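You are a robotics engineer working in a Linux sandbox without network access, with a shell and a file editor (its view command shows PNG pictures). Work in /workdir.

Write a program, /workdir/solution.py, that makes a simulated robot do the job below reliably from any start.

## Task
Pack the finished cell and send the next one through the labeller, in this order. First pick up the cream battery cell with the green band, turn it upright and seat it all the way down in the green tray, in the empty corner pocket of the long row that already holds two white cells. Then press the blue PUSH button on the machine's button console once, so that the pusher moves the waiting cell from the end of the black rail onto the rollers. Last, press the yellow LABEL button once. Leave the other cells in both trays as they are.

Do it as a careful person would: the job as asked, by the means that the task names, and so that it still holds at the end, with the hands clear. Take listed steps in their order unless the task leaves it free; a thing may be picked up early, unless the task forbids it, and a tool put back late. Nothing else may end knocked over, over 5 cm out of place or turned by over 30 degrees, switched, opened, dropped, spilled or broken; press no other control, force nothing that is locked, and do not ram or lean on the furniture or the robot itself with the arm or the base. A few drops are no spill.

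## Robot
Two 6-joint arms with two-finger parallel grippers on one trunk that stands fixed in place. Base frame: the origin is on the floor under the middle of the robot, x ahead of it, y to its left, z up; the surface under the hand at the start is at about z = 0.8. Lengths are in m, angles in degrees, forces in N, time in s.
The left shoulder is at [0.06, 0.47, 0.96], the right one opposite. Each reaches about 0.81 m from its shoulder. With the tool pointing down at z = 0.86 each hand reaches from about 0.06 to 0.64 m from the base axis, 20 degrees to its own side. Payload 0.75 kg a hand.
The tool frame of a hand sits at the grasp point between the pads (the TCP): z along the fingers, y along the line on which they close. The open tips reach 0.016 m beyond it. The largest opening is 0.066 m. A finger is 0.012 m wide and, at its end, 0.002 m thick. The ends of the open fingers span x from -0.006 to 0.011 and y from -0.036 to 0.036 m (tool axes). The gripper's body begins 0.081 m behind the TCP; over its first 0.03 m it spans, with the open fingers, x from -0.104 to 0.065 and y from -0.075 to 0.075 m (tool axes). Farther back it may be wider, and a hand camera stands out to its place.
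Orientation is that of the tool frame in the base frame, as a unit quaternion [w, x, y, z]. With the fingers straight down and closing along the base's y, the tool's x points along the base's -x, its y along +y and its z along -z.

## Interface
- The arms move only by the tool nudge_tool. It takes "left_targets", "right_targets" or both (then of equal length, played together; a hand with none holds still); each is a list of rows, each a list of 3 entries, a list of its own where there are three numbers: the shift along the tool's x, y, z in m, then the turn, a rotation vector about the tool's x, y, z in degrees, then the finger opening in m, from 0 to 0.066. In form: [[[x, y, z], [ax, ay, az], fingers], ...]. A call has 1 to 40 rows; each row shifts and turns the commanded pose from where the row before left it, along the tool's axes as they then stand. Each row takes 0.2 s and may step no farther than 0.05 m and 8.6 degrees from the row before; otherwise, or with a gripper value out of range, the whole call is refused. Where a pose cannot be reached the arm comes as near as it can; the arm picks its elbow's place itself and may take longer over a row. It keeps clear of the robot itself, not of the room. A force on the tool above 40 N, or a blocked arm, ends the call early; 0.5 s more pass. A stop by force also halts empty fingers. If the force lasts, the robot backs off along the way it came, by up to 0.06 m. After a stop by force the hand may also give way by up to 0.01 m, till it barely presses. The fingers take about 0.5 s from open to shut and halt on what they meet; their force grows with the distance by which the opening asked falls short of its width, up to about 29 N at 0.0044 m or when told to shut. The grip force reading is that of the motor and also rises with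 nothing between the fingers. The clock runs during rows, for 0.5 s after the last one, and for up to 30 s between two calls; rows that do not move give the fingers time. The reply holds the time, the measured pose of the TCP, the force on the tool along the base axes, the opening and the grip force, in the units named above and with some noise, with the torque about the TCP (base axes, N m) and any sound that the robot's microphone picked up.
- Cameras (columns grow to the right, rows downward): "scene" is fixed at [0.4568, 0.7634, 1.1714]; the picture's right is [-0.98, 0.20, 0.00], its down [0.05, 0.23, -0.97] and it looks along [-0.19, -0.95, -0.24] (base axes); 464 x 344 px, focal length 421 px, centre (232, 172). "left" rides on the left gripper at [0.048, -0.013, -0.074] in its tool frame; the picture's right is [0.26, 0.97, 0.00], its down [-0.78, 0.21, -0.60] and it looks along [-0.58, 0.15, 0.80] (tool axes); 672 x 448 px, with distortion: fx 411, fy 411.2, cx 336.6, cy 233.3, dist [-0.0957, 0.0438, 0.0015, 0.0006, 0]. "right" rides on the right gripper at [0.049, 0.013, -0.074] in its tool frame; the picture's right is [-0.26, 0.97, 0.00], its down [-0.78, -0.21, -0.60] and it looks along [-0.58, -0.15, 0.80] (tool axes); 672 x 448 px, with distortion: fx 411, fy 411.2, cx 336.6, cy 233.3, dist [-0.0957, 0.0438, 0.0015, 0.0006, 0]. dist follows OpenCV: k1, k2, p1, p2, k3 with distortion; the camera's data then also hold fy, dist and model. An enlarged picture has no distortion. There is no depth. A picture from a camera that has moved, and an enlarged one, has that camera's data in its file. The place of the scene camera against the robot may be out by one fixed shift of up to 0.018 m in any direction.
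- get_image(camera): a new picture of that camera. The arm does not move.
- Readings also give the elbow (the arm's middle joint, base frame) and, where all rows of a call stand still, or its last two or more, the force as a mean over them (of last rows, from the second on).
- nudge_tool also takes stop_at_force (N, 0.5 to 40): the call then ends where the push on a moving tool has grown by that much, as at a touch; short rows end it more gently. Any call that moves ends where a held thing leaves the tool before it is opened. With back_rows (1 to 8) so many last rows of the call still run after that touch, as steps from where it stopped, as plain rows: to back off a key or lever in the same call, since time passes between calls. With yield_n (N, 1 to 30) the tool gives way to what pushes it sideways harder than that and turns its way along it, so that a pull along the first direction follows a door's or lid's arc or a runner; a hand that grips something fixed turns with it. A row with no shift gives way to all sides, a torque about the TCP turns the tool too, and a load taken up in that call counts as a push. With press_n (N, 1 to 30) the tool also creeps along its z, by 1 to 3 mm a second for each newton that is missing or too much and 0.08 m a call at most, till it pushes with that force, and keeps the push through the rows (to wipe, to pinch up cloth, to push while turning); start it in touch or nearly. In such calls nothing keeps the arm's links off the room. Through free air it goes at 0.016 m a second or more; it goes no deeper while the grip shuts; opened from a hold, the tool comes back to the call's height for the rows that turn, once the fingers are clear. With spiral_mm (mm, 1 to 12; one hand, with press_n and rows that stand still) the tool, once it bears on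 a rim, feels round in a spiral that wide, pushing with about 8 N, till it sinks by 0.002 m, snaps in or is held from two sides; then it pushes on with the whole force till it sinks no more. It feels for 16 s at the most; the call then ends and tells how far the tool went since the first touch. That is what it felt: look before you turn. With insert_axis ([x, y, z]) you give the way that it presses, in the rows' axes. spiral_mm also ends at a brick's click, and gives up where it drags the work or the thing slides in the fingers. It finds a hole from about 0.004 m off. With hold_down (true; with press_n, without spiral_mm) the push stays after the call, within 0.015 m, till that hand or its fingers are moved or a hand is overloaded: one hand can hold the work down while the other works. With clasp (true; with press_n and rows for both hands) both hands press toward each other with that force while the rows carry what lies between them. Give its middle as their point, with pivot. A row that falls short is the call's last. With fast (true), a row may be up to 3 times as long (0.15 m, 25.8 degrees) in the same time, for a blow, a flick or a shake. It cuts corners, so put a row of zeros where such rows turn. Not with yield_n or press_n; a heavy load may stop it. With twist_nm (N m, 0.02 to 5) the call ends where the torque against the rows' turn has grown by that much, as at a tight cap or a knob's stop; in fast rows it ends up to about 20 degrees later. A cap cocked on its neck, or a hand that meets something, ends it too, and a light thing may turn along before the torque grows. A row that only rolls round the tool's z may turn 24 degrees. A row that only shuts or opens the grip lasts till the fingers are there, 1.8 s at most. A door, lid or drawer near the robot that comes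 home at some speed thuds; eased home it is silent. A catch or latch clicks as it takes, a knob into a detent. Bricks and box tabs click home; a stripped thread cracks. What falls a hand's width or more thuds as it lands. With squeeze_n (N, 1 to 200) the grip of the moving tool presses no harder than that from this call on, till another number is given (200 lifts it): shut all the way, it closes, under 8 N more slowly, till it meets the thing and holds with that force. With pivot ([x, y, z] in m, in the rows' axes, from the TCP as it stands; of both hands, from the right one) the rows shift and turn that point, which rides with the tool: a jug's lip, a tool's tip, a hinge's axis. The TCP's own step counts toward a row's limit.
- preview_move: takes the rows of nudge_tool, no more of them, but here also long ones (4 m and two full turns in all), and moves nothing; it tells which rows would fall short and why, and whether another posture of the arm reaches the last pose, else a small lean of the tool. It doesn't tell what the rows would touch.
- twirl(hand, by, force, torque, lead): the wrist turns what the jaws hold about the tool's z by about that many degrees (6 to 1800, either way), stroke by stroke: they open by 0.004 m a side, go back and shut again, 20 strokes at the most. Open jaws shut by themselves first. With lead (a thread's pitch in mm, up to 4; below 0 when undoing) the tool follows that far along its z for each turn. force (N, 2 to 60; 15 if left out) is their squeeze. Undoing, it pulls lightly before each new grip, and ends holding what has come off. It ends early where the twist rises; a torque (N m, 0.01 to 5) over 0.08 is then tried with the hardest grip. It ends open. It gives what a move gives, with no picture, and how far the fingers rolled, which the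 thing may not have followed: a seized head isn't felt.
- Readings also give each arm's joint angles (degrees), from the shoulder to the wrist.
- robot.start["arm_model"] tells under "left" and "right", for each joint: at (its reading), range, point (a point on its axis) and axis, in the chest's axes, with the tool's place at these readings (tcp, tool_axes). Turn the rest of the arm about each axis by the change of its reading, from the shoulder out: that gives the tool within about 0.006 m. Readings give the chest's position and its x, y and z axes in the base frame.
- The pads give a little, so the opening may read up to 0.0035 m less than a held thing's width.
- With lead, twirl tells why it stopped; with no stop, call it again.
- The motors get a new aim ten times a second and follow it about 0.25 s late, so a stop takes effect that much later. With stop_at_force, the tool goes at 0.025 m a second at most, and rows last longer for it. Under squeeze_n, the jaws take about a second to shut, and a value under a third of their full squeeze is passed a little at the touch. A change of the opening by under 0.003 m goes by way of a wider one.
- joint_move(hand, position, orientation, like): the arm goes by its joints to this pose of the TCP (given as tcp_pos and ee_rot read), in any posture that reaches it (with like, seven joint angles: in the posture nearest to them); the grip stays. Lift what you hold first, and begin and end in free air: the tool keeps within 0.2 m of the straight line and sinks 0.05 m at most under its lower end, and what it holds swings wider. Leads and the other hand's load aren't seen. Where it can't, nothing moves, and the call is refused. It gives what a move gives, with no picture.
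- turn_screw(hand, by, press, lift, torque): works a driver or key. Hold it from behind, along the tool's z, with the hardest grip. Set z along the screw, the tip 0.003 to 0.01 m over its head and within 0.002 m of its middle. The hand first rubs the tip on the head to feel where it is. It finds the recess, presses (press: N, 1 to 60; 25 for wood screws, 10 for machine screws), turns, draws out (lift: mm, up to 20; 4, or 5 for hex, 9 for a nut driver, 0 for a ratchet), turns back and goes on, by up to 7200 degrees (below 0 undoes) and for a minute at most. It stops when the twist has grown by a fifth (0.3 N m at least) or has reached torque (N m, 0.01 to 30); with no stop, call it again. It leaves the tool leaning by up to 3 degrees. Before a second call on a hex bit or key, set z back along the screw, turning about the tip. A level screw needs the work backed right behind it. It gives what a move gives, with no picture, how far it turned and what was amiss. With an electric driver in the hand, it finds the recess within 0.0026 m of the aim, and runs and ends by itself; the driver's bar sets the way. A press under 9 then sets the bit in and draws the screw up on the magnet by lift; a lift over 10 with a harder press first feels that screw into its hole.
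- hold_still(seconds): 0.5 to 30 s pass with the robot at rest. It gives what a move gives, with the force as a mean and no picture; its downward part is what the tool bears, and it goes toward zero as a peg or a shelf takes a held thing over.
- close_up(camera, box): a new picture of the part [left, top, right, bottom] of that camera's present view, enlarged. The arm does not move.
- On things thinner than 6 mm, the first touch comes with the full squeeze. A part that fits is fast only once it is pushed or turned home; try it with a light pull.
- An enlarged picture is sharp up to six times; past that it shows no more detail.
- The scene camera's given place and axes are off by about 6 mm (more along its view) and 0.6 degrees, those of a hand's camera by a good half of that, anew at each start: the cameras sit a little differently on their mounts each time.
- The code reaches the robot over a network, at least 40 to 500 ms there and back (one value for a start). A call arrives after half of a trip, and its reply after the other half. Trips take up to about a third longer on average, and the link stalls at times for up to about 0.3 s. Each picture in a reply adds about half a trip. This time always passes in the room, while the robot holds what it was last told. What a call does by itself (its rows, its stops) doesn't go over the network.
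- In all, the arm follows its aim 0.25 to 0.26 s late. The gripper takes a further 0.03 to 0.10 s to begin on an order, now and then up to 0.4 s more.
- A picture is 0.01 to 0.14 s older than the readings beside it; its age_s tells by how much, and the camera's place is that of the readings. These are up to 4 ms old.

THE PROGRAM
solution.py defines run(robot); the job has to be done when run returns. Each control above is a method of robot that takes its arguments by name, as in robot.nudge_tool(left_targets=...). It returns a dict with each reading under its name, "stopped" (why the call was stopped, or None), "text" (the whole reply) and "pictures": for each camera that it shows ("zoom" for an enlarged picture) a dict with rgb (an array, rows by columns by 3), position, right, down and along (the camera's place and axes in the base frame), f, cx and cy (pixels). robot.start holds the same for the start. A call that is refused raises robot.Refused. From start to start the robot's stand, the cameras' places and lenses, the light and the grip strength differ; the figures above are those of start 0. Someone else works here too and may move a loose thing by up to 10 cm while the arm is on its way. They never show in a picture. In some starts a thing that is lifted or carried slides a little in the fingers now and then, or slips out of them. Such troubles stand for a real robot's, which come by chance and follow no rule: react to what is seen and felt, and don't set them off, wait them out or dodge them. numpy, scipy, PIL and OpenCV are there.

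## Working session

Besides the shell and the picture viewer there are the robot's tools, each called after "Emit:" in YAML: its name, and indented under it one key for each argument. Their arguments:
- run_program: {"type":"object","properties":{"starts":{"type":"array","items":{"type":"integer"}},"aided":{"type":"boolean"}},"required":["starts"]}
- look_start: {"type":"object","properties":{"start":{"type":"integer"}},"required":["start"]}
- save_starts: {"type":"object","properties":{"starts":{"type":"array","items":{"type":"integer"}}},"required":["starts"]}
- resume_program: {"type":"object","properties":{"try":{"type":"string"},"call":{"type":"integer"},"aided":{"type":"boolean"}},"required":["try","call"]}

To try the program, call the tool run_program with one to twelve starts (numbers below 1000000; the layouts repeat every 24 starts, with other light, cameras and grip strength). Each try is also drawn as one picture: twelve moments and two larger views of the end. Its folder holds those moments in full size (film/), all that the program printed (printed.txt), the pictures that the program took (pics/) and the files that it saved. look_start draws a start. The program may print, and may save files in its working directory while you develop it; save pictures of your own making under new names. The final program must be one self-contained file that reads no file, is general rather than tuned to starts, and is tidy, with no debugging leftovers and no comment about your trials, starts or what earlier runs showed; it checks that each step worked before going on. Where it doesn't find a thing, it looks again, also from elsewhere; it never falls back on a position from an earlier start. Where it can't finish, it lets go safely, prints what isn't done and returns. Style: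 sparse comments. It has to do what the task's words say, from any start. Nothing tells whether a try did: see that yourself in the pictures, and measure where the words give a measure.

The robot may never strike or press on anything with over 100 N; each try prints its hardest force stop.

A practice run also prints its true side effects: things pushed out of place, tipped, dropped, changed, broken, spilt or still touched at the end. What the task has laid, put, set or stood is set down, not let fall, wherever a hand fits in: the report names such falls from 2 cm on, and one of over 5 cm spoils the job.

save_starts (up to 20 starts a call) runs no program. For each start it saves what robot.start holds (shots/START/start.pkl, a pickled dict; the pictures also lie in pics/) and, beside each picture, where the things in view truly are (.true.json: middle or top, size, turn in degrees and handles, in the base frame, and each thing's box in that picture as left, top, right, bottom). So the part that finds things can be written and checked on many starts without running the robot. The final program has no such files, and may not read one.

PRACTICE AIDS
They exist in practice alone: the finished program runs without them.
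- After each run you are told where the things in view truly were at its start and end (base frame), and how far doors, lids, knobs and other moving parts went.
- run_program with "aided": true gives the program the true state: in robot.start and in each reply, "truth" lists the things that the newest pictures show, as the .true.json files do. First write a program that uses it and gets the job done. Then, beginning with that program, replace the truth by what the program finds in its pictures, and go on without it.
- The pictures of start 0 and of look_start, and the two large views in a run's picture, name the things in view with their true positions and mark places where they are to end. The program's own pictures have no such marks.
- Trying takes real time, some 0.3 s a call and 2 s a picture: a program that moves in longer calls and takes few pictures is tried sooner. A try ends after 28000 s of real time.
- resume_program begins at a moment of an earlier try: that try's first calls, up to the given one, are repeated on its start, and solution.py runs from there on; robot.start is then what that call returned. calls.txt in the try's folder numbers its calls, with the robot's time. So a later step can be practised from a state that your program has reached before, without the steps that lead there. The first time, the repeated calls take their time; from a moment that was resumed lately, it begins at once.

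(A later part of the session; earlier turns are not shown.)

```bash
cd /workdir && python3 - <<'E'
import pickle,numpy as np
np.set_printoptions(precision=2,suppress=True,linewidth=200,floatmode='fixed',sign=' ')
o=pickle.load(open('runs/020_start2/out.pkl','rb'))
for k in (2,15,21,22,3): print(k); print(o[k][:11])
print(o[10][::4])
o=pickle.load(open('runs/020_start0/out.pkl','rb'))
print(o[20][5:13]); print(o[23])
E
```

```text
2
[[  0.00  -0.74  -0.01   0.32   0.11   0.05   3.90   4.30   5.60]
 [  0.00  -0.82  -0.31   0.41   0.07   0.04   3.90   3.30   4.80]
 [  0.00  -1.18  -1.50   0.36   0.18  -0.20 -12.10 -10.60   1.20]
 [  0.00  -1.11  -2.40   0.28   0.36  -0.35 -16.50 -14.70   0.60]
 [  0.00  -1.11  -2.50   0.36   0.35  -0.34  -3.30  -2.60   4.40]
 [  0.00  -0.69  -2.60   0.46   0.27  -0.10   3.30   3.00   6.80]
 [  1.00  -0.60  -3.80   0.46   0.20   0.06   5.70   5.40   6.90]
 [  1.00  -1.46  -4.19   0.54   0.21  -0.21 -16.60 -15.50   1.70]
 [  0.00  -1.46  -4.59   0.60   0.18  -0.15 -12.90 -12.90   3.00]
 [  0.00  -1.60  -4.69   0.72   0.10  -0.11 -17.90 -16.00   3.30]
 [  0.00  -1.53  -4.69   0.72   0.30  -0.32 -11.50 -11.20   4.90]]
15
[[  0.00  -0.47  -2.69   0.34   0.34  -0.05   6.60   7.20   6.00]
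 [  3.00  -2.05  -3.88   0.38   0.31  -0.28 -14.80 -15.10   0.30]
 [  0.00  -2.12  -3.98   0.51   0.20  -0.00   2.30   0.40   6.00]
 [  0.00  -2.20  -4.18   0.61   0.15   0.04   1.90   1.30   7.10]
 [  0.00  -1.92  -4.38   0.62   0.26   0.01   3.40   0.50   7.40]
 [  0.00  -1.94  -4.47   0.64   0.41  -0.16  -9.10 -11.60   3.40]
 [  0.00  -1.94  -4.57   0.69   0.47  -0.24  -1.50  -2.00   6.80]
 [  0.00  -1.86  -4.67   0.75   0.50  -0.24   5.60   1.20   9.30]
 [  0.00  -1.86  -4.77   0.84   0.49  -0.22   5.60   2.20  11.20]
 [  0.00  -1.72  -4.77   0.89   0.55  -0.25   6.20   2.40  12.50]
 [  0.00  -1.72  -4.77   0.98   0.55  -0.25   5.00   2.70  13.00]]
21
[[  0.00  -0.06  -0.20   0.14   0.77  -0.41   5.90   3.70   5.30]
 [  0.00  -0.76  -1.49   0.22   0.56  -0.09   1.40   0.70   4.40]
 [  0.00  -1.62  -1.98   0.32   0.50   0.00  -5.30  -4.20   2.30]
 [  0.00  -1.70  -2.18   0.34   0.61  -0.15  -0.40  -1.10   3.60]
 [  0.00  -1.77  -2.48   0.43   0.55  -0.09   3.50   0.70   6.60]
 [  2.00  -2.55  -4.07   0.43   0.47  -0.17 -16.10 -14.70   1.50]
 [  0.00  -2.55  -4.07   0.52   0.47  -0.17  -3.80  -3.70   5.10]
 [  0.00  -2.76  -4.87   0.61   0.30  -0.01 -13.10 -11.90   4.70]
 [  0.00  -2.62  -4.97   0.66   0.36  -0.03   2.30   0.90   8.50]
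 [  0.00  -2.69  -4.97   0.77   0.33  -0.01 -14.50 -13.80   3.00]
 [  0.00  -2.69  -4.97   0.76   0.56  -0.28  -7.70  -7.50   5.90]]
22
[[  0.00  -0.46  -0.20   0.22   0.59  -0.37  -0.70   0.10   4.50]
 [  0.00  -0.75  -2.20   0.27   0.28   0.09   5.60   6.70   6.10]
 [  0.00  -1.09  -3.40   0.37   0.03   0.44   7.50   7.40   6.40]
 [  1.00  -2.44  -3.09   0.54   0.02  -0.00 -16.90 -13.20  -0.10]
 [  0.00  -2.36  -3.09   0.54   0.21  -0.20  -8.70  -5.60   3.60]
 [  0.00  -2.36  -3.19   0.63   0.20  -0.18  -6.20  -3.40   4.50]
 [  0.00  -2.36  -3.39   0.70   0.18  -0.16  -3.40  -2.20   6.50]
 [  1.00  -2.08  -3.59   0.71   0.29  -0.18  -0.20  -0.60   7.40]
 [  0.00  -2.01  -4.09   0.76   0.28  -0.12  -1.80  -0.20   7.40]
 [  0.00  -1.80  -5.09   0.70   0.36  -0.11 -17.80 -16.40   3.90]
 [  0.00  -1.80  -5.09   0.79   0.36  -0.11 -16.70 -14.40   3.80]]
3
[[  0.00   0.32  -0.31   0.51   0.20  -0.04   2.40   2.90   6.10]
 [  0.00   0.40  -1.30   0.45   0.30  -0.15   0.40   0.10   5.80]
 [  0.00   0.10  -2.30   0.55   0.07   0.01 -12.40 -10.80   3.00]
 [  0.00   0.17  -2.80   0.54   0.17  -0.06  -9.70  -7.50   3.20]
 [  0.00   0.17  -3.00   0.62   0.15  -0.03  -1.00   0.30   6.40]
 [  0.00   0.24  -3.20   0.68   0.17  -0.01   2.20   2.10   7.30]
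 [  1.00  -0.01  -4.09   0.66   0.23  -0.14 -17.00 -14.10   1.90]
 [  0.00  -0.01  -4.29   0.74   0.21  -0.11 -14.20 -11.60   3.50]
 [  0.00   0.13  -4.49   0.71   0.43  -0.30  -5.40  -4.80   5.40]
 [  0.00   0.04  -4.59   0.82   0.38  -0.27  -3.30  -2.60   7.00]
 [  0.00   0.12  -4.79   0.95   0.23  -0.06  -3.00  -2.30   7.50]]
[[  0.00  -0.67  -1.40  -2.20   0.39  -0.27  22.30  19.40  -2.80]
 [  0.00  -1.75  -0.90  -1.63   0.14   0.11  14.50  12.30  -2.40]
 [  0.00  -2.46  -0.89  -1.24   0.13  -0.10   7.20   6.50  -0.40]
 [  0.00  -2.43   0.01  -0.87   0.32  -0.35   0.20   0.00   0.30]
 [  0.00  -1.30   0.50  -0.47   0.24   0.08   9.80   8.50   3.10]
 [  0.00  -2.16  -0.19  -0.16   0.26  -0.19   4.50   2.80   3.20]
 [  0.00  -2.37  -0.99   0.13   0.26  -0.22 -14.30 -12.60   0.80]
 [  0.00  -1.89  -2.29   0.40   0.13   0.14  -6.90  -6.80   1.40]]
[[  0.00  -1.09  -4.79   0.68  -0.25   0.34  -7.10   5.10   3.10]
 [  0.00  -1.10  -4.99   0.70  -0.14   0.15  -4.50   3.60   4.00]
 [  0.00  -1.18  -5.38   0.75  -0.13   0.13  -0.40   1.70   6.40]
 [  0.00  -1.25  -5.66   0.84  -0.14   0.17  -1.00   0.90   6.10]
 [  2.00  -2.08  -7.41   0.79  -0.11  -0.07 -15.30  13.20   2.10]
 [  0.00  -2.03  -7.80   0.79   0.02  -0.21 -12.10   9.70   4.50]
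 [  0.00  -1.88  -7.80   0.86   0.07  -0.23  -3.40   2.70   6.30]
 [  0.00  -1.82  -7.90   0.93   0.08  -0.23  -3.10   2.30   8.20]]
[[ 0.00 -0.21  0.29  0.28  0.27 -0.08  6.30 -4.00  4.80]
 [ 0.00 -0.89 -0.57  0.33  0.28 -0.05 -2.40  3.40  2.20]
 [ 0.00 -3.06 -2.87  0.37  0.17 -0.30 -8.10  6.20  1.80]
 [ 0.00 -3.59 -4.24  0.38  0.07 -0.29 -6.20  6.80  3.30]
 [ 0.00 -3.52 -4.45  0.44  0.06 -0.28  3.60 -1.60  5.00]
 [ 0.00 -3.44 -4.64  0.52  0.06 -0.21  4.00 -1.50  5.30]
 [ 0.00 -3.51 -5.32  0.57  0.03 -0.13 -7.60  7.40  4.70]]
```

```bash
cd /workdir && ls && ls src dev && wc -l src/*.py && cat src/b_arm.py
```

```text
build.sh
dev
lst.py
mont.py
pics
runs
shots
solution.py
src
start0
dev:
base0.py
ed.py
errdata.pkl
exp1.py
exp2.py
exp3.py
exp4.py
exp5.py
exp6.py
exp7.py
exp8.py
kin0.py
lib.py
run_main.py
spy.py
t_bias.py
t_btn.py
t_cell.py
t_dims.py
t_err.py
t_err2.py
t_finger.py
t_fric.py
t_fric2.py
t_fric3.py
t_fric4.py
t_inhand.py
t_j.py
t_map.py
t_plan.py
t_track.py
t_tray.py
trace.py

src:
a_geom.py
b_arm.py
c_view.py
d_tray.py
e_calib.py
f_cell.py
g_console.py
h_room.py
i_plan.py
j_job.py
   88 src/a_geom.py
  204 src/b_arm.py
   71 src/c_view.py
  138 src/d_tray.py
   84 src/e_calib.py
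  158 src/f_cell.py
   41 src/g_console.py
   97 src/h_room.py
  107 src/i_plan.py
  357 src/j_job.py
 1345 total

# ---------------------------------------------------------------- one arm

OPEN = 0.066
PARK = np.array([40.0, -25, 100, 0, 105, 40])
SHOULDER = np.eye(6)[1]


class Stopped(Exception):
    pass


def row_size(A, B):
    """The step between two poses, as a share of the longest row."""
    turn = np.degrees(np.arccos(min((np.trace(A[:3, :3].T @ B[:3, :3]) - 1) / 2, 1)))
    return max(np.linalg.norm(B[:3, 3] - A[:3, 3]) / 0.05, turn / 8.6)


def refined(path, step):
    parts = [np.linspace(a, b, 2 + int(abs(b - a).max() / step))[:-1] for a, b in itertools.pairwise(path)]
    return np.vstack(parts + [path[-1]])


class Arm:
    """Joint-space control of one arm. `q` holds the true angles: the motors' plus the calibrated offsets."""

    def __init__(self, robot, side):
        self.robot, self.side, self.sign = robot, side, 1 if side == "right" else -1
        model = robot.start["arm_model"][side]
        points = np.array(model["point"])
        self.shoulder = points[1] + robot.start["chest position"]
        self.upper, self.fore, self.hand = np.linalg.norm(
            [points[3] - points[1], points[5] - points[3], model["tcp"] - points[5]], axis=1)
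        upper = rz(-self.sign * model["at"][0]) @ (points[3] - points[1])
        self.crook = np.degrees(np.arctan2(upper[0], upper[2])) - model["at"][1]
        self.limits = np.delete(model["range"], 2, 0)
        self.offsets, self.mount_error, self.clicks = np.zeros(6), np.zeros(6), 0
        self.read(robot.start)
        self.rest()
        self.grip = OPEN
        self.given_mount = inv(self.fk(self.motors)) @ View(robot.start["pictures"][side]).pose

    def fk(self, q):
        s = self.sign
        base = rz(s * q[0])
        fore = base @ ry(q[1] + q[2])
        R = fore @ rz(s * q[3]) @ ry(q[4]) @ rz(s * q[5])
        upper = base @ ry(q[1] + self.crook)
        return frame(R, self.shoulder + self.upper * upper[:, 2] + self.fore * fore[:, 2] + self.hand * R[:, 2])

    def ik(self, T):
        """The posture for a pose, elbow up and wrist bent forward; out of reach, that of the stretched arm."""
        w = T[:3, 3] - self.hand * T[:3, 2] - self.shoulder
        d, a, b = np.linalg.norm(w), self.upper, self.fore
        inner = np.degrees(np.arccos(np.clip([(a * a + d * d - b * b) / (2 * a * d),
                                              (b * b + d * d - a * a) / (2 * b * d)], -1, 1)))
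        slope = np.degrees(np.arccos(w[2] / d))
        lift = slope - inner[0] - self.crook
        M = (rz(heading(w)) @ ry(slope + inner[1])).T @ T[:3, :3]
        s = self.sign
        return np.array([s * heading(w), lift, slope + inner[1] - lift, s * heading(M[:2, 2]), angle(M[:, 2], UP),
                         s * heading([-M[2, 0], M[2, 1]])])

    def slack(self, q):
        """Degrees left to the joint limits, to a stretched arm and to a straight or folded wrist."""
        m = q - self.offsets
        return min((m - self.limits[:, 0]).min(), (self.limits[:, 1] - m).min(),
                   (m[2] - 24) / 2, m[4] - 10, 114 - m[4])

    @property
    def q(self):
        return self.motors + self.offsets

    @property
    def pose(self):
        return self.fk(self.q)

    @property
    def mount(self):
        return self.given_mount @ twist(self.mount_error)

    def read(self, reply):
        w, x, y, z = reply[self.side + "_ee_rot"]
        self.motors = self.ik(frame(Rotation.from_quat([x, y, z, w]).as_matrix(), reply[self.side + "_tcp_pos"]))
        self.width, self.reply = reply[self.side + "_grip_width"], reply
        self.clicks += str(reply.get("heard")).count("click")

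    def rest(self):
        """Take the measured pose for the commanded one, as the robot does after a stop."""
        self.aim, self.command, self.trim = self.motors.copy(), self.fk(self.motors), np.zeros((2, 6))

    def row_to(self, aim):
        """The next row. The robot rounds rows, so what is lost is carried over."""
        step = inv(self.command) @ self.fk(aim)
        shift, turn = step[:3, 3].round(4), np.degrees(rotvec(step)).round(2)
        self.aim, self.command = aim, self.command @ twist(np.r_[shift, np.radians(turn)])
        return [shift.tolist(), turn.tolist(), self.grip]

    def send(self, aims):
        """Play joint aims as rows."""
        aims = [q for a, b in zip([self.aim] + aims, aims)
                for q in np.linspace(a, b, 2 + int(row_size(self.fk(a), self.fk(b)) / 0.8))[1:]]
        for i in range(0, len(aims), 40):
            rows = [self.row_to(aim) for aim in aims[i:i + 40]]
            self.read(self.robot.nudge_tool(**{self.side + "_targets": rows}))
            if self.reply["stopped"] or abs(self.aim - self.motors).max() > 7:
                self.rest()
                raise Stopped(self.reply["stopped"] or f"the {self.side} arm did not get there")

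    def lead(self, q, way):
        """Degrees by which the aims must run ahead of joints that turn this way, against friction and weight."""
        reach = self.upper * ry(q[1] + self.crook)[0, 2] + self.fore * ry(q[1] + q[2])[0, 2]
        forth = np.array([0.12, 1.2 - 1.3 * reach, 0.4, 0.15, 0.15, 0.15])
        back = np.array([-0.12, 0.9 - 5.0 * reach, -0.45, -0.25, -0.25, -0.15])
        return np.where(way > 0, forth + self.trim[0], back + self.trim[1])

    def follow(self, path, speed=0.4, free=True):
        """Ease through true joint postures. In free air, learn from where the joints come to rest."""
        fine = refined([self.q] + list(path), 1.0) - self.offsets
        poses = [self.fk(q) for q in fine]
        size = np.cumsum([0] + [row_size(a, b) + 1e-6 for a, b in itertools.pairwise(poses)])
        n = 2 + int(1.2 * size[-1] / speed + min(3 * np.sqrt(size[-1] / speed), 5))
        t = np.arange(n) + 0.5
        t = np.cumsum(np.sin(np.minimum(np.minimum(t, n - t) / 7, 1) * np.pi / 2))
        rows = np.array([np.interp(t / t[-1] * size[-1], size, fine[:, j]) for j in range(6)]).T
        aims, way, turned = [], np.zeros(6), fine[0]
        for i, q in enumerate(rows):
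            ahead = rows[min(i + 1, n - 1)] - turned
            way = np.where(abs(ahead) > 0.03, np.sign(ahead), way)
            turned = np.where((q - turned) * way > 0, q, turned)
            aims.append(np.where(way == 0, self.aim, q + self.lead(q, way)))
        self.send(aims)
        if free:
            gain = 0.9 if size[-1] < 0.3 else 0.5
            self.trim += gain * np.clip(fine[-1] - self.motors, -0.6, 0.6) * [way > 0, way < 0]
            self.trim = np.clip(self.trim, -1.5, 1.5)

    def nudged(self, shift, point=(0, 0, 0)):
        """The posture that shifts a point of the tool a little; the wrist only keeps it level on the way down."""
        q = self.ik(shifted(self.pose, min(shift[2], 0) * UP))
        goal = apply(self.pose, point) + shift
        for _ in range(3):
            here = apply(self.fk(q), point)
            J = np.array([apply(self.fk(q + d), point) - here for d in np.eye(6)[:3]]).T
            q = q + np.r_[np.linalg.solve(J, goal - here), 0, 0, 0]
        return q

    def settle(self, goal):
        for _ in range(6):
            miss = goal - self.pose[:3, 3]
            if np.linalg.norm(miss) < 0.002:
                break
            self.follow([self.nudged(miss)], speed=0.15)

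    def step_down(self, point, spot, drop, push=0.0):
        """Lower a point of the tool over a spot, the shoulder pressing by `push` degrees more; how far it sank."""
        before = apply(self.pose, point)
        aside = 0.7 * (spot - before)[:2]
        aside *= 0.002 / max(np.linalg.norm(aside), 0.002)
        self.follow([self.nudged(np.r_[aside, -drop], point) + push * SHOULDER], speed=0.08, free=not push)
        return before[2] - apply(self.pose, point)[2]

    def approach(self, point, spot):
        """Come down on a spot in free air. Small steps that never reverse the shoulder are the most exact."""
        for _ in range(16):
            if apply(self.pose, point)[2] < spot[2] + 0.001:
                break
            self.step_down(point, spot, 0.002)

    def touch_down(self, point, spot):
        """Go on down until the point bears lightly on something or is well below the spot."""
        while self.step_down(point, spot, 0.003, push=0.3) > 0.001 and apply(self.pose, point)[2] > spot[2] - 0.004:
            pass

    def line(self, goal, **how):
        """Move the tool along a straight line."""
        start = self.pose
        turn, shift = rotvec(inv(start) @ goal), goal[:3, 3] - start[:3, 3]
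        shares = np.linspace(0, 1, 2 + int(3 * row_size(start, goal)))[1:]
        path = [self.ik(shifted(start @ twist(np.r_[0, 0, 0, turn * t]), shift * t)) for t in shares]
        if min(map(self.slack, path)) < min(self.slack(self.q), 0) - 3:
            raise Stopped(f"the {self.side} arm cannot reach that far")
        self.follow(path, **how)

    def rise(self, height):
        """Go straight up. Friction alone can set off the force stop, so a stop here does not end it."""
        top = shifted(self.pose, height * UP)
        for _ in range(3):
            with contextlib.suppress(Stopped):
                return self.line(top, speed=0.15, free=False)

    def set_grip(self, width):
        self.grip = width
        self.send([self.aim] * 4)

    def look(self):
        """A picture from the hand camera, with the calibrated pose."""
        view = View(self.robot.get_image(camera=self.side)["pictures"][self.side])
        view.motors = self.motors = self.ik(view.pose @ inv(self.given_mount))
        return self.placed(view)

    def placed(self, view):
        view.pose = self.fk(view.motors + self.offsets) @ self.mount
        return view
```

```bash
cd /workdir && cat src/j_job.py && cat dev/exp6.py && cat build.sh
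```

```text
# ---------------------------------------------------------------- the job

HOVER = 0.014
SURVEY = [(40, 18, 0.32), (180, -45, 0.25), (80, 18, 0.28), (-90, -50, 0.25)]  # the right arm's azimuth, tilt, distance
SEARCH = [(40, 10, 0.3), (180, -35, 0.3), (60, 30, 0.3), (-90, -35, 0.3), (0, 20, 0.3), (130, -10, 0.25)]
SWEEP = [np.array([x, y, TABLE]) for x in (0.35, 0.48) for y in (0.08, -0.08, 0.24, -0.24, 0.4, -0.4)]


class Job:
    def __init__(self, robot):
        self.robot = robot
        self.arms = [Arm(robot, "left"), Arm(robot, "right")]
        self.calibration = Calibration(self.arms)
        self.tray = self.console = self.cell = self.held = self.pocket = None
        self.filled = np.zeros(len(POCKETS), bool)
        self.seated = False

    def room(self):
        room = Room(self.tray, self.filled, self.console)
        if self.seated:
            room.add(self.cell, (-CELL_R, -CELL_R, 0), (CELL_R, CELL_R, CELL_L))
        return room

    def go(self, arm, goal):
        """Take an empty hand to a posture, with the other one parked. False if it does not get there."""
        for other in self.arms:
            if other is not arm:
                self.park(other)
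        room = self.room()
        path = room.route(arm, arm.q, goal, arm.grip)
        if path is None:
            legs = room.route(arm, arm.q, PARK, arm.grip), room.route(arm, PARK, goal, arm.grip)
            path = legs[0] + legs[1] if all(legs) else None
        try:
            if path:
                arm.follow(path, speed=0.6)
        except Stopped:
            arm.rise(0.03)
            return False
        return bool(path)

    def park(self, arm):
        for _ in range(4):
            if abs(arm.q - PARK).max() < 10:
                return
            if path := self.room().route(arm, arm.q, PARK, arm.grip):
                with contextlib.suppress(Stopped):
                    return arm.follow(path, speed=0.6, free=False)
            arm.rise(0.03)
        raise Failed(f"the {arm.side} arm has no clear way back")

    def look_from(self, arm, target, azimuth, tilt, distance):
        """A picture of the target, or None if the arm cannot get there. Notes the console in passing."""
        pose = camera_at(arm, target, arm.sign * azimuth, tilt, distance)
        if self.room().comfort(arm, [pose], OPEN) < 0.3 or not self.go(arm, arm.ik(pose)):
            return None
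        view = arm.look()
        if self.console is None:
            self.note_console(view)
        return view

    def look_around(self, spots, each=2):
        """Pictures of these spots and then of the whole bench, from several sides."""
        for spot in list(spots) + SWEEP:
            arms = sorted(self.arms, key=lambda arm: np.linalg.norm(arm.pose[:3, 3] - spot))
            views = (self.look_from(arm, spot, *how) for arm in arms for how in SEARCH)
            yield from itertools.islice(filter(None, views), each)

    def note_console(self, view):
        console = find_console(view)
        if console is not None:
            self.console = console
        return console is not None

    def note_cell(self, view):
        cell = find_resting_cell(view, self.tray)
        if cell is not None:
            self.cell = cell
        return cell is not None

    def survey(self):
        """Find the tray and the console, and calibrate both arms on the tray."""
        start = [View(pic) for pic in self.robot.start["pictures"].values()]
        patches = [view.on_plane(blob, TABLE + TRAY_TOP) for view in start for blob in blobs(greenness(view)[1], 300)[:2]]
        hints = [np.median(p, 0) for p in patches if 0.02 < p.std(0).max() < 0.07]
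        for arm in self.arms:
            self.park(arm)
        pictures, sightings = {arm: [] for arm in self.arms}, {arm: [] for arm in self.arms}
        for spot, arm in itertools.product(hints + SWEEP, self.arms):
            if len(sightings[arm]) >= 2 and arm in self.calibration.fingers:
                continue
            for how in SURVEY:
                view = self.look_from(arm, spot if self.tray is None else self.tray[:3, 3], *how)
                if view is None:
                    continue
                pictures[arm].append(view)
                if len(pictures[arm]) > 1 and (fingers := find_fingers(pictures[arm], arm.mount)):
                    self.calibration.fingers[arm] = fingers
                if (seen := find_tray(view, self.filled)) is not None:
                    sightings[arm].append((view, self.calibration.add_tray(arm, view, seen)))
                    self.tray = self.calibration.tray
        if not all(sightings.values()):
            raise Failed("the green tray was not found")
        self.filled = filled_pockets(sum(sightings.values(), []))
        self.pocket = goal_pocket(self.filled)
        views = [arm.placed(view) for arm in self.arms for view in pictures[arm]]
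        if not any(map(self.note_console, itertools.chain(views, self.look_around([])))):
            raise Failed("the console was not found")
        any(map(self.note_cell, views + start))

    def find_tray_again(self, view):
        """Follow the tray to where this picture shows it."""
        seen = confirm_tray(view, self.tray, self.filled)
        if seen is None and (seen := find_tray(view, self.filled)) is not None:
            seen = max((seen, seen @ frame(rz(180))), key=lambda T: (view.pose @ T)[:3, 0] @ self.tray[:3, 0])
        if seen is not None:
            now = view.pose @ seen
            rim = apply(now, self.pocket)
            self.tray = frame(rz(heading(now[:, 0])), rim) @ frame(pos=-self.pocket)
        return seen is not None

    def find_cell(self):
        for view in self.look_around([] if self.cell is None else [middle(self.cell)], each=3):
            self.find_tray_again(view)
            if self.note_cell(view):
                return
        raise Failed("the cream cell was not found")

    def pick(self, arm, held, azimuth):
        """Close in on the cell, looking at each step. False if it is no longer where it was."""
        grasp = as_resting(self.cell, azimuth) @ inv(held)
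        if not self.go(arm, arm.ik(backed_off(grasp))):
            return False
        for share, leeway in ((0.35, 0.015), (0, 0.008), (0, 0.006)):
            found = self.note_cell(arm.look())
            before, grasp = grasp, as_resting(self.cell, azimuth) @ inv(held)
            if not found or np.linalg.norm((grasp - before)[:3, 3]) > leeway or angle(grasp[:3, 1], before[:3, 1]) > 12:
                arm.line(backed_off(before), speed=0.2)
                return False
            if share or np.linalg.norm((grasp - arm.pose)[:3, 3]) > 0.005:
                arm.line(backed_off(grasp, share), speed=0.15)
            arm.settle(backed_off(grasp, share)[:3, 3])
        arm.set_grip(0.03)
        arm.set_grip(0.0)
        self.held = held
        self.check_grip(arm)
        arm.line(shifted(arm.pose, (0.015 + max(self.tray[2, 3] - lowest(self.cell), 0) * self.in_tray()) * UP), speed=0.15)
        self.check_grip(arm)
        return True

    def in_tray(self):
        return bool((abs(apply(inv(self.tray), middle(self.cell))[:2]) < TRAY_HALF).all())

    def check_grip(self, arm):
        if abs(arm.width - 2 * CELL_R) > 0.005:
            raise Stopped("the cell is not between the fingers")

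    def gauge(self, arm):
        """Measure how the cell sits in the fingers; the picture is returned."""
        self.check_grip(arm)
        view = arm.look()
        held = find_held_cell(view, arm.mount)
        if held is not None:
            self.held = held
        return view

    def let_go(self, arm):
        self.cell, self.held = arm.pose @ self.held, None
        arm.set_grip(RELEASE)
        arm.line(backed_off(arm.pose), speed=0.15)
        arm.set_grip(OPEN)

    def lay_down(self, arm, holds):
        laying = best_laying(self.room(), arm, arm.pose, self.held, holds)
        if laying is None:
            raise Failed("there is no free place to lay the cell")
        _, place, path = laying
        arm.follow(path)
        self.check_grip(arm)
        arm.approach(middle(self.held), middle(place) + 0.004 * UP)
        arm.touch_down(middle(self.held), middle(place))
        self.let_go(arm)

    def bring(self, arm):
        """Hold the cell upright over the pocket, as one picture shows both. False if this grasp will not do."""
        azimuth = None
        for _ in range(6):
            rim = apply(self.tray, self.pocket)
            if azimuth is None:
                azimuth = best_seating(self.room(), arm, self.held, self.tray, self.pocket)[1]
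            if azimuth is None:
                return False
            goal = frame(rz(azimuth), rim + HOVER * UP) @ inv(self.held)
            if row_size(arm.pose, goal) < 0.6:
                arm.line(goal, speed=0.15)
            elif path := self.room().carry(arm, arm.pose, goal, self.held):
                arm.follow(path)
            else:
                return False
            if not self.find_tray_again(self.gauge(arm)):
                self.back_away(arm)
            cell = arm.pose @ self.held
            off = np.linalg.norm(cell[:3, 3] - apply(self.tray, self.pocket) - HOVER * UP)
            if off < 0.005 and angle(cell[:3, 2], UP) < 2:
                return True
            if off > 0.015 or angle(cell[:3, 2], UP) > 5:
                azimuth = None
        return False

    def back_away(self, arm):
        """Look for the tray from farther off, with the cell in the hand."""
        start = arm.pose
        for shift in ((0.04, 0, -0.04), (0.07, 0.05, -0.06), (0.07, -0.05, -0.06), (0.12, 0, -0.08)):
            pose = start @ frame(pos=shift)
            if self.room().comfort(arm, [pose], 2 * CELL_R) > 0:
                arm.line(pose, speed=0.3)
                if self.find_tray_again(self.gauge(arm)):
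                    return
        raise Failed("the green tray is no longer to be seen")

    def feel_in(self, arm, rim):
        """Set the foot down short of the pocket's middle and slide it outward, pressing lightly, until it drops in."""
        foot, outward = self.held[:3, 3], unit((rim - arm.shoulder) * [1, 1, 0])
        arm.approach(foot, rim - 0.001 * outward + 0.003 * UP)
        for along in np.linspace(-0.001, 0.0025, 7):
            arm.step_down(foot, rim + along * outward, 0, push=0.45)
            if apply(arm.pose, foot)[2] < rim[2] - 0.003:
                arm.touch_down(foot, rim - POCKET_DEPTH * UP)
                return

    def seat(self, arm):
        """Put the held cell into its pocket and let go. False if it would not go in."""
        for aside in (0, 0, 0.001, -0.001, 0, 0.002, -0.002):
            if not self.bring(arm):
                return False
            rim = apply(self.tray, self.pocket)
            self.feel_in(arm, rim + aside * unit(np.cross(UP, rim - arm.shoulder)))
            self.find_tray_again(self.gauge(arm))
            height = apply(arm.pose, self.held[:3, 3])[2] - self.tray[2, 3]
            if height < 0.004 - POCKET_DEPTH:
                self.let_go(arm)
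                return True
            arm.rise(HOVER - height)
        return False

    def is_seated(self):
        foot = as_resting(self.cell, 0)[:3, 3] - apply(self.tray, self.pocket - POCKET_DEPTH * UP)
        return self.cell[2, 2] > 0.98 and np.linalg.norm(foot) < 0.007

    def recover(self, arm):
        """After a stop: keep what is still held, else open and rise."""
        if self.held is not None and abs(arm.width - 2 * CELL_R) > 0.005:
            self.cell, self.held = arm.pose @ self.held, None
        if self.held is None:
            arm.set_grip(OPEN)
        arm.rise(0.03)

    def pack(self):
        arm, fresh = None, self.cell is not None
        for _ in range(12):
            try:
                holds = seating_holds(self.room(), self.arms, self.tray, self.pocket)
                if not holds:
                    raise Failed("the pocket is out of reach")
                if self.held is None:
                    if not fresh:
                        self.find_cell()
                    fresh = False
                    if self.is_seated():
                        self.seated = True
                        return
                    plan = best_grasp(self.room(), self.cell, holds)
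                    _, arm, held, azimuth = plan or self.turning_grasp()
                    if not self.pick(arm, held, azimuth):
                        continue
                    if plan is None:
                        self.lay_down(arm, holds)
                        continue
                self.gauge(arm)
                if not self.seat(arm):
                    self.lay_down(arm, holds)
            except Stopped:
                for each in self.arms:
                    if each is arm or abs(each.q - PARK).max() > 10:
                        self.recover(each)
        raise Failed("the cell would not go into its pocket")

    def turning_grasp(self):
        """Any grasp from above, for a cell that has to be laid elsewhere first."""
        holds = [(-0.01 * abs(lean) - 0.002 * flip, arm, hold(lean, CELL_L / 2, flip))
                 for arm in self.arms for lean in (0, 15, -15, 30, -30, 45, -45) for flip in (0, 180)]
        plan = best_grasp(self.room(), self.cell, holds)
        if plan is None:
            raise Failed("the cell lies where no hand can take it")
        return plan

    def take_aim(self, arm, R, button):
        """Bring the shut fingers just above a button, as seen from close by. False if it is not there."""
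        expected = apply(self.console, BUTTONS[button])
        if not self.go(arm, arm.ik(pressing_pose(R, expected + 0.04 * UP))):
            return False
        arm.line(pressing_pose(R, expected + 0.015 * UP), speed=0.2)
        for spot in button_spots(arm.look())[button]:
            if np.linalg.norm(spot - expected) < 0.015:
                ready = pressing_pose(R, spot + 0.004 * UP)[:3, 3]
                arm.settle(ready + 0.012 * UP)
                arm.approach(np.zeros(3), ready)
                return True
        return False

    def press(self, button):
        """Press a button once; only a stroke that gave no click is repeated."""
        for _ in range(4):
            arm, R = best_pressing(self.room(), self.arms, self.console)
            clicks = arm.clicks
            arm.set_grip(0.0)
            with contextlib.suppress(Stopped):
                if self.take_aim(arm, R, button):
                    # The shoulder alone drives the stroke, so that the tip does not slide; elbow and wrist are braced.
                    q = arm.q + [0, 0, 0.1, 0, 0.2, 0]
                    for turn in (2.0, 2.8, 3.6):
                        if arm.clicks == clicks:
                            arm.follow([q + turn * SHOULDER], speed=0.15, free=False)
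            arm.rise(0.04)
            if arm.clicks > clicks:
                self.robot.hold_still(seconds=4)
                return
            arm.set_grip(OPEN)
            any(map(self.note_console, self.look_around([self.console[:3, 3]])))
        raise Failed("the button did not click")

    def withdraw(self):
        """Put down whatever is still held and take both hands out of the way."""
        for arm in self.arms:
            if self.held is not None and arm.grip == 0:
                self.lay_down(arm, [])
            self.park(arm)


def run(robot):
    job = Job(robot)
    steps = {"find the tray and the console": job.survey,
             "seat the cream cell in the green tray": job.pack,
             "press PUSH": lambda: job.press(PUSH),
             "press LABEL": lambda: job.press(LABEL)}
    try:
        for name in list(steps):
            steps[name]()
            del steps[name]
    except (Failed, Stopped, robot.Refused) as trouble:
        print(f"Not done: {'; '.join(steps)} ({trouble}).")
    try:
        job.withdraw()
    except (Failed, Stopped, robot.Refused) as trouble:
        print(f"Not done: take the hands clear ({trouble}).")

def run(robot):
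    job=Job(robot); job.survey(); out=[]
    arm,R=best_pressing(job.room(),job.arms,job.console); arm.set_grip(0.0)
    job.take_aim(arm,R,0); ready=arm.pose.copy(); o=unit((ready[:3,3]-arm.shoulder)*[1,1,0]); S=[]
    for k in range(24):
        m=arm.motors; a0=arm.aim; a1=np.where([0,0,1,0,1,0],m+arm.lead(m,np.ones(6)),a0); first=None; s=''; rec=[]
        try:
          for i in range(1,30):
            c=arm.clicks; arm.send([a0+(a1-a0)*min(i/3,1)+SHOULDER*0.09*i]); c=arm.clicks-c
            d=(arm.pose-ready)[:3,3]; rec.append((c,1000*d@o,1000*d[2],*(arm.aim-arm.motors)[[1,2,4]],*arm.reply[arm.side+'_force']))
            if c and first is None: first=i
            if first: s+=str(c)
            if first and i>=first+9: break
        except Stopped: s+='S'
        S.append('%s:%s'%(first,s)); out.append(np.array(rec))
        for _ in range(3):
            try: arm.rise(.03); arm.line(shifted(ready,.014*UP),speed=.2); arm.approach(np.zeros(3),ready[:3,3]); break
            except Stopped: S.append('stop')
    arm.rise(.04); print(' '.join(S)); import pickle; pickle.dump(out,open('out.pkl','wb'))
#!/bin/bash
cat src/[a-z]_*.py "$@" > solution.py
python3 -c "import runpy; assert 'run' in runpy.run_path('solution.py')" && (python3 -m pyflakes solution.py 2>/dev/null; wc -l solution.py)
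```

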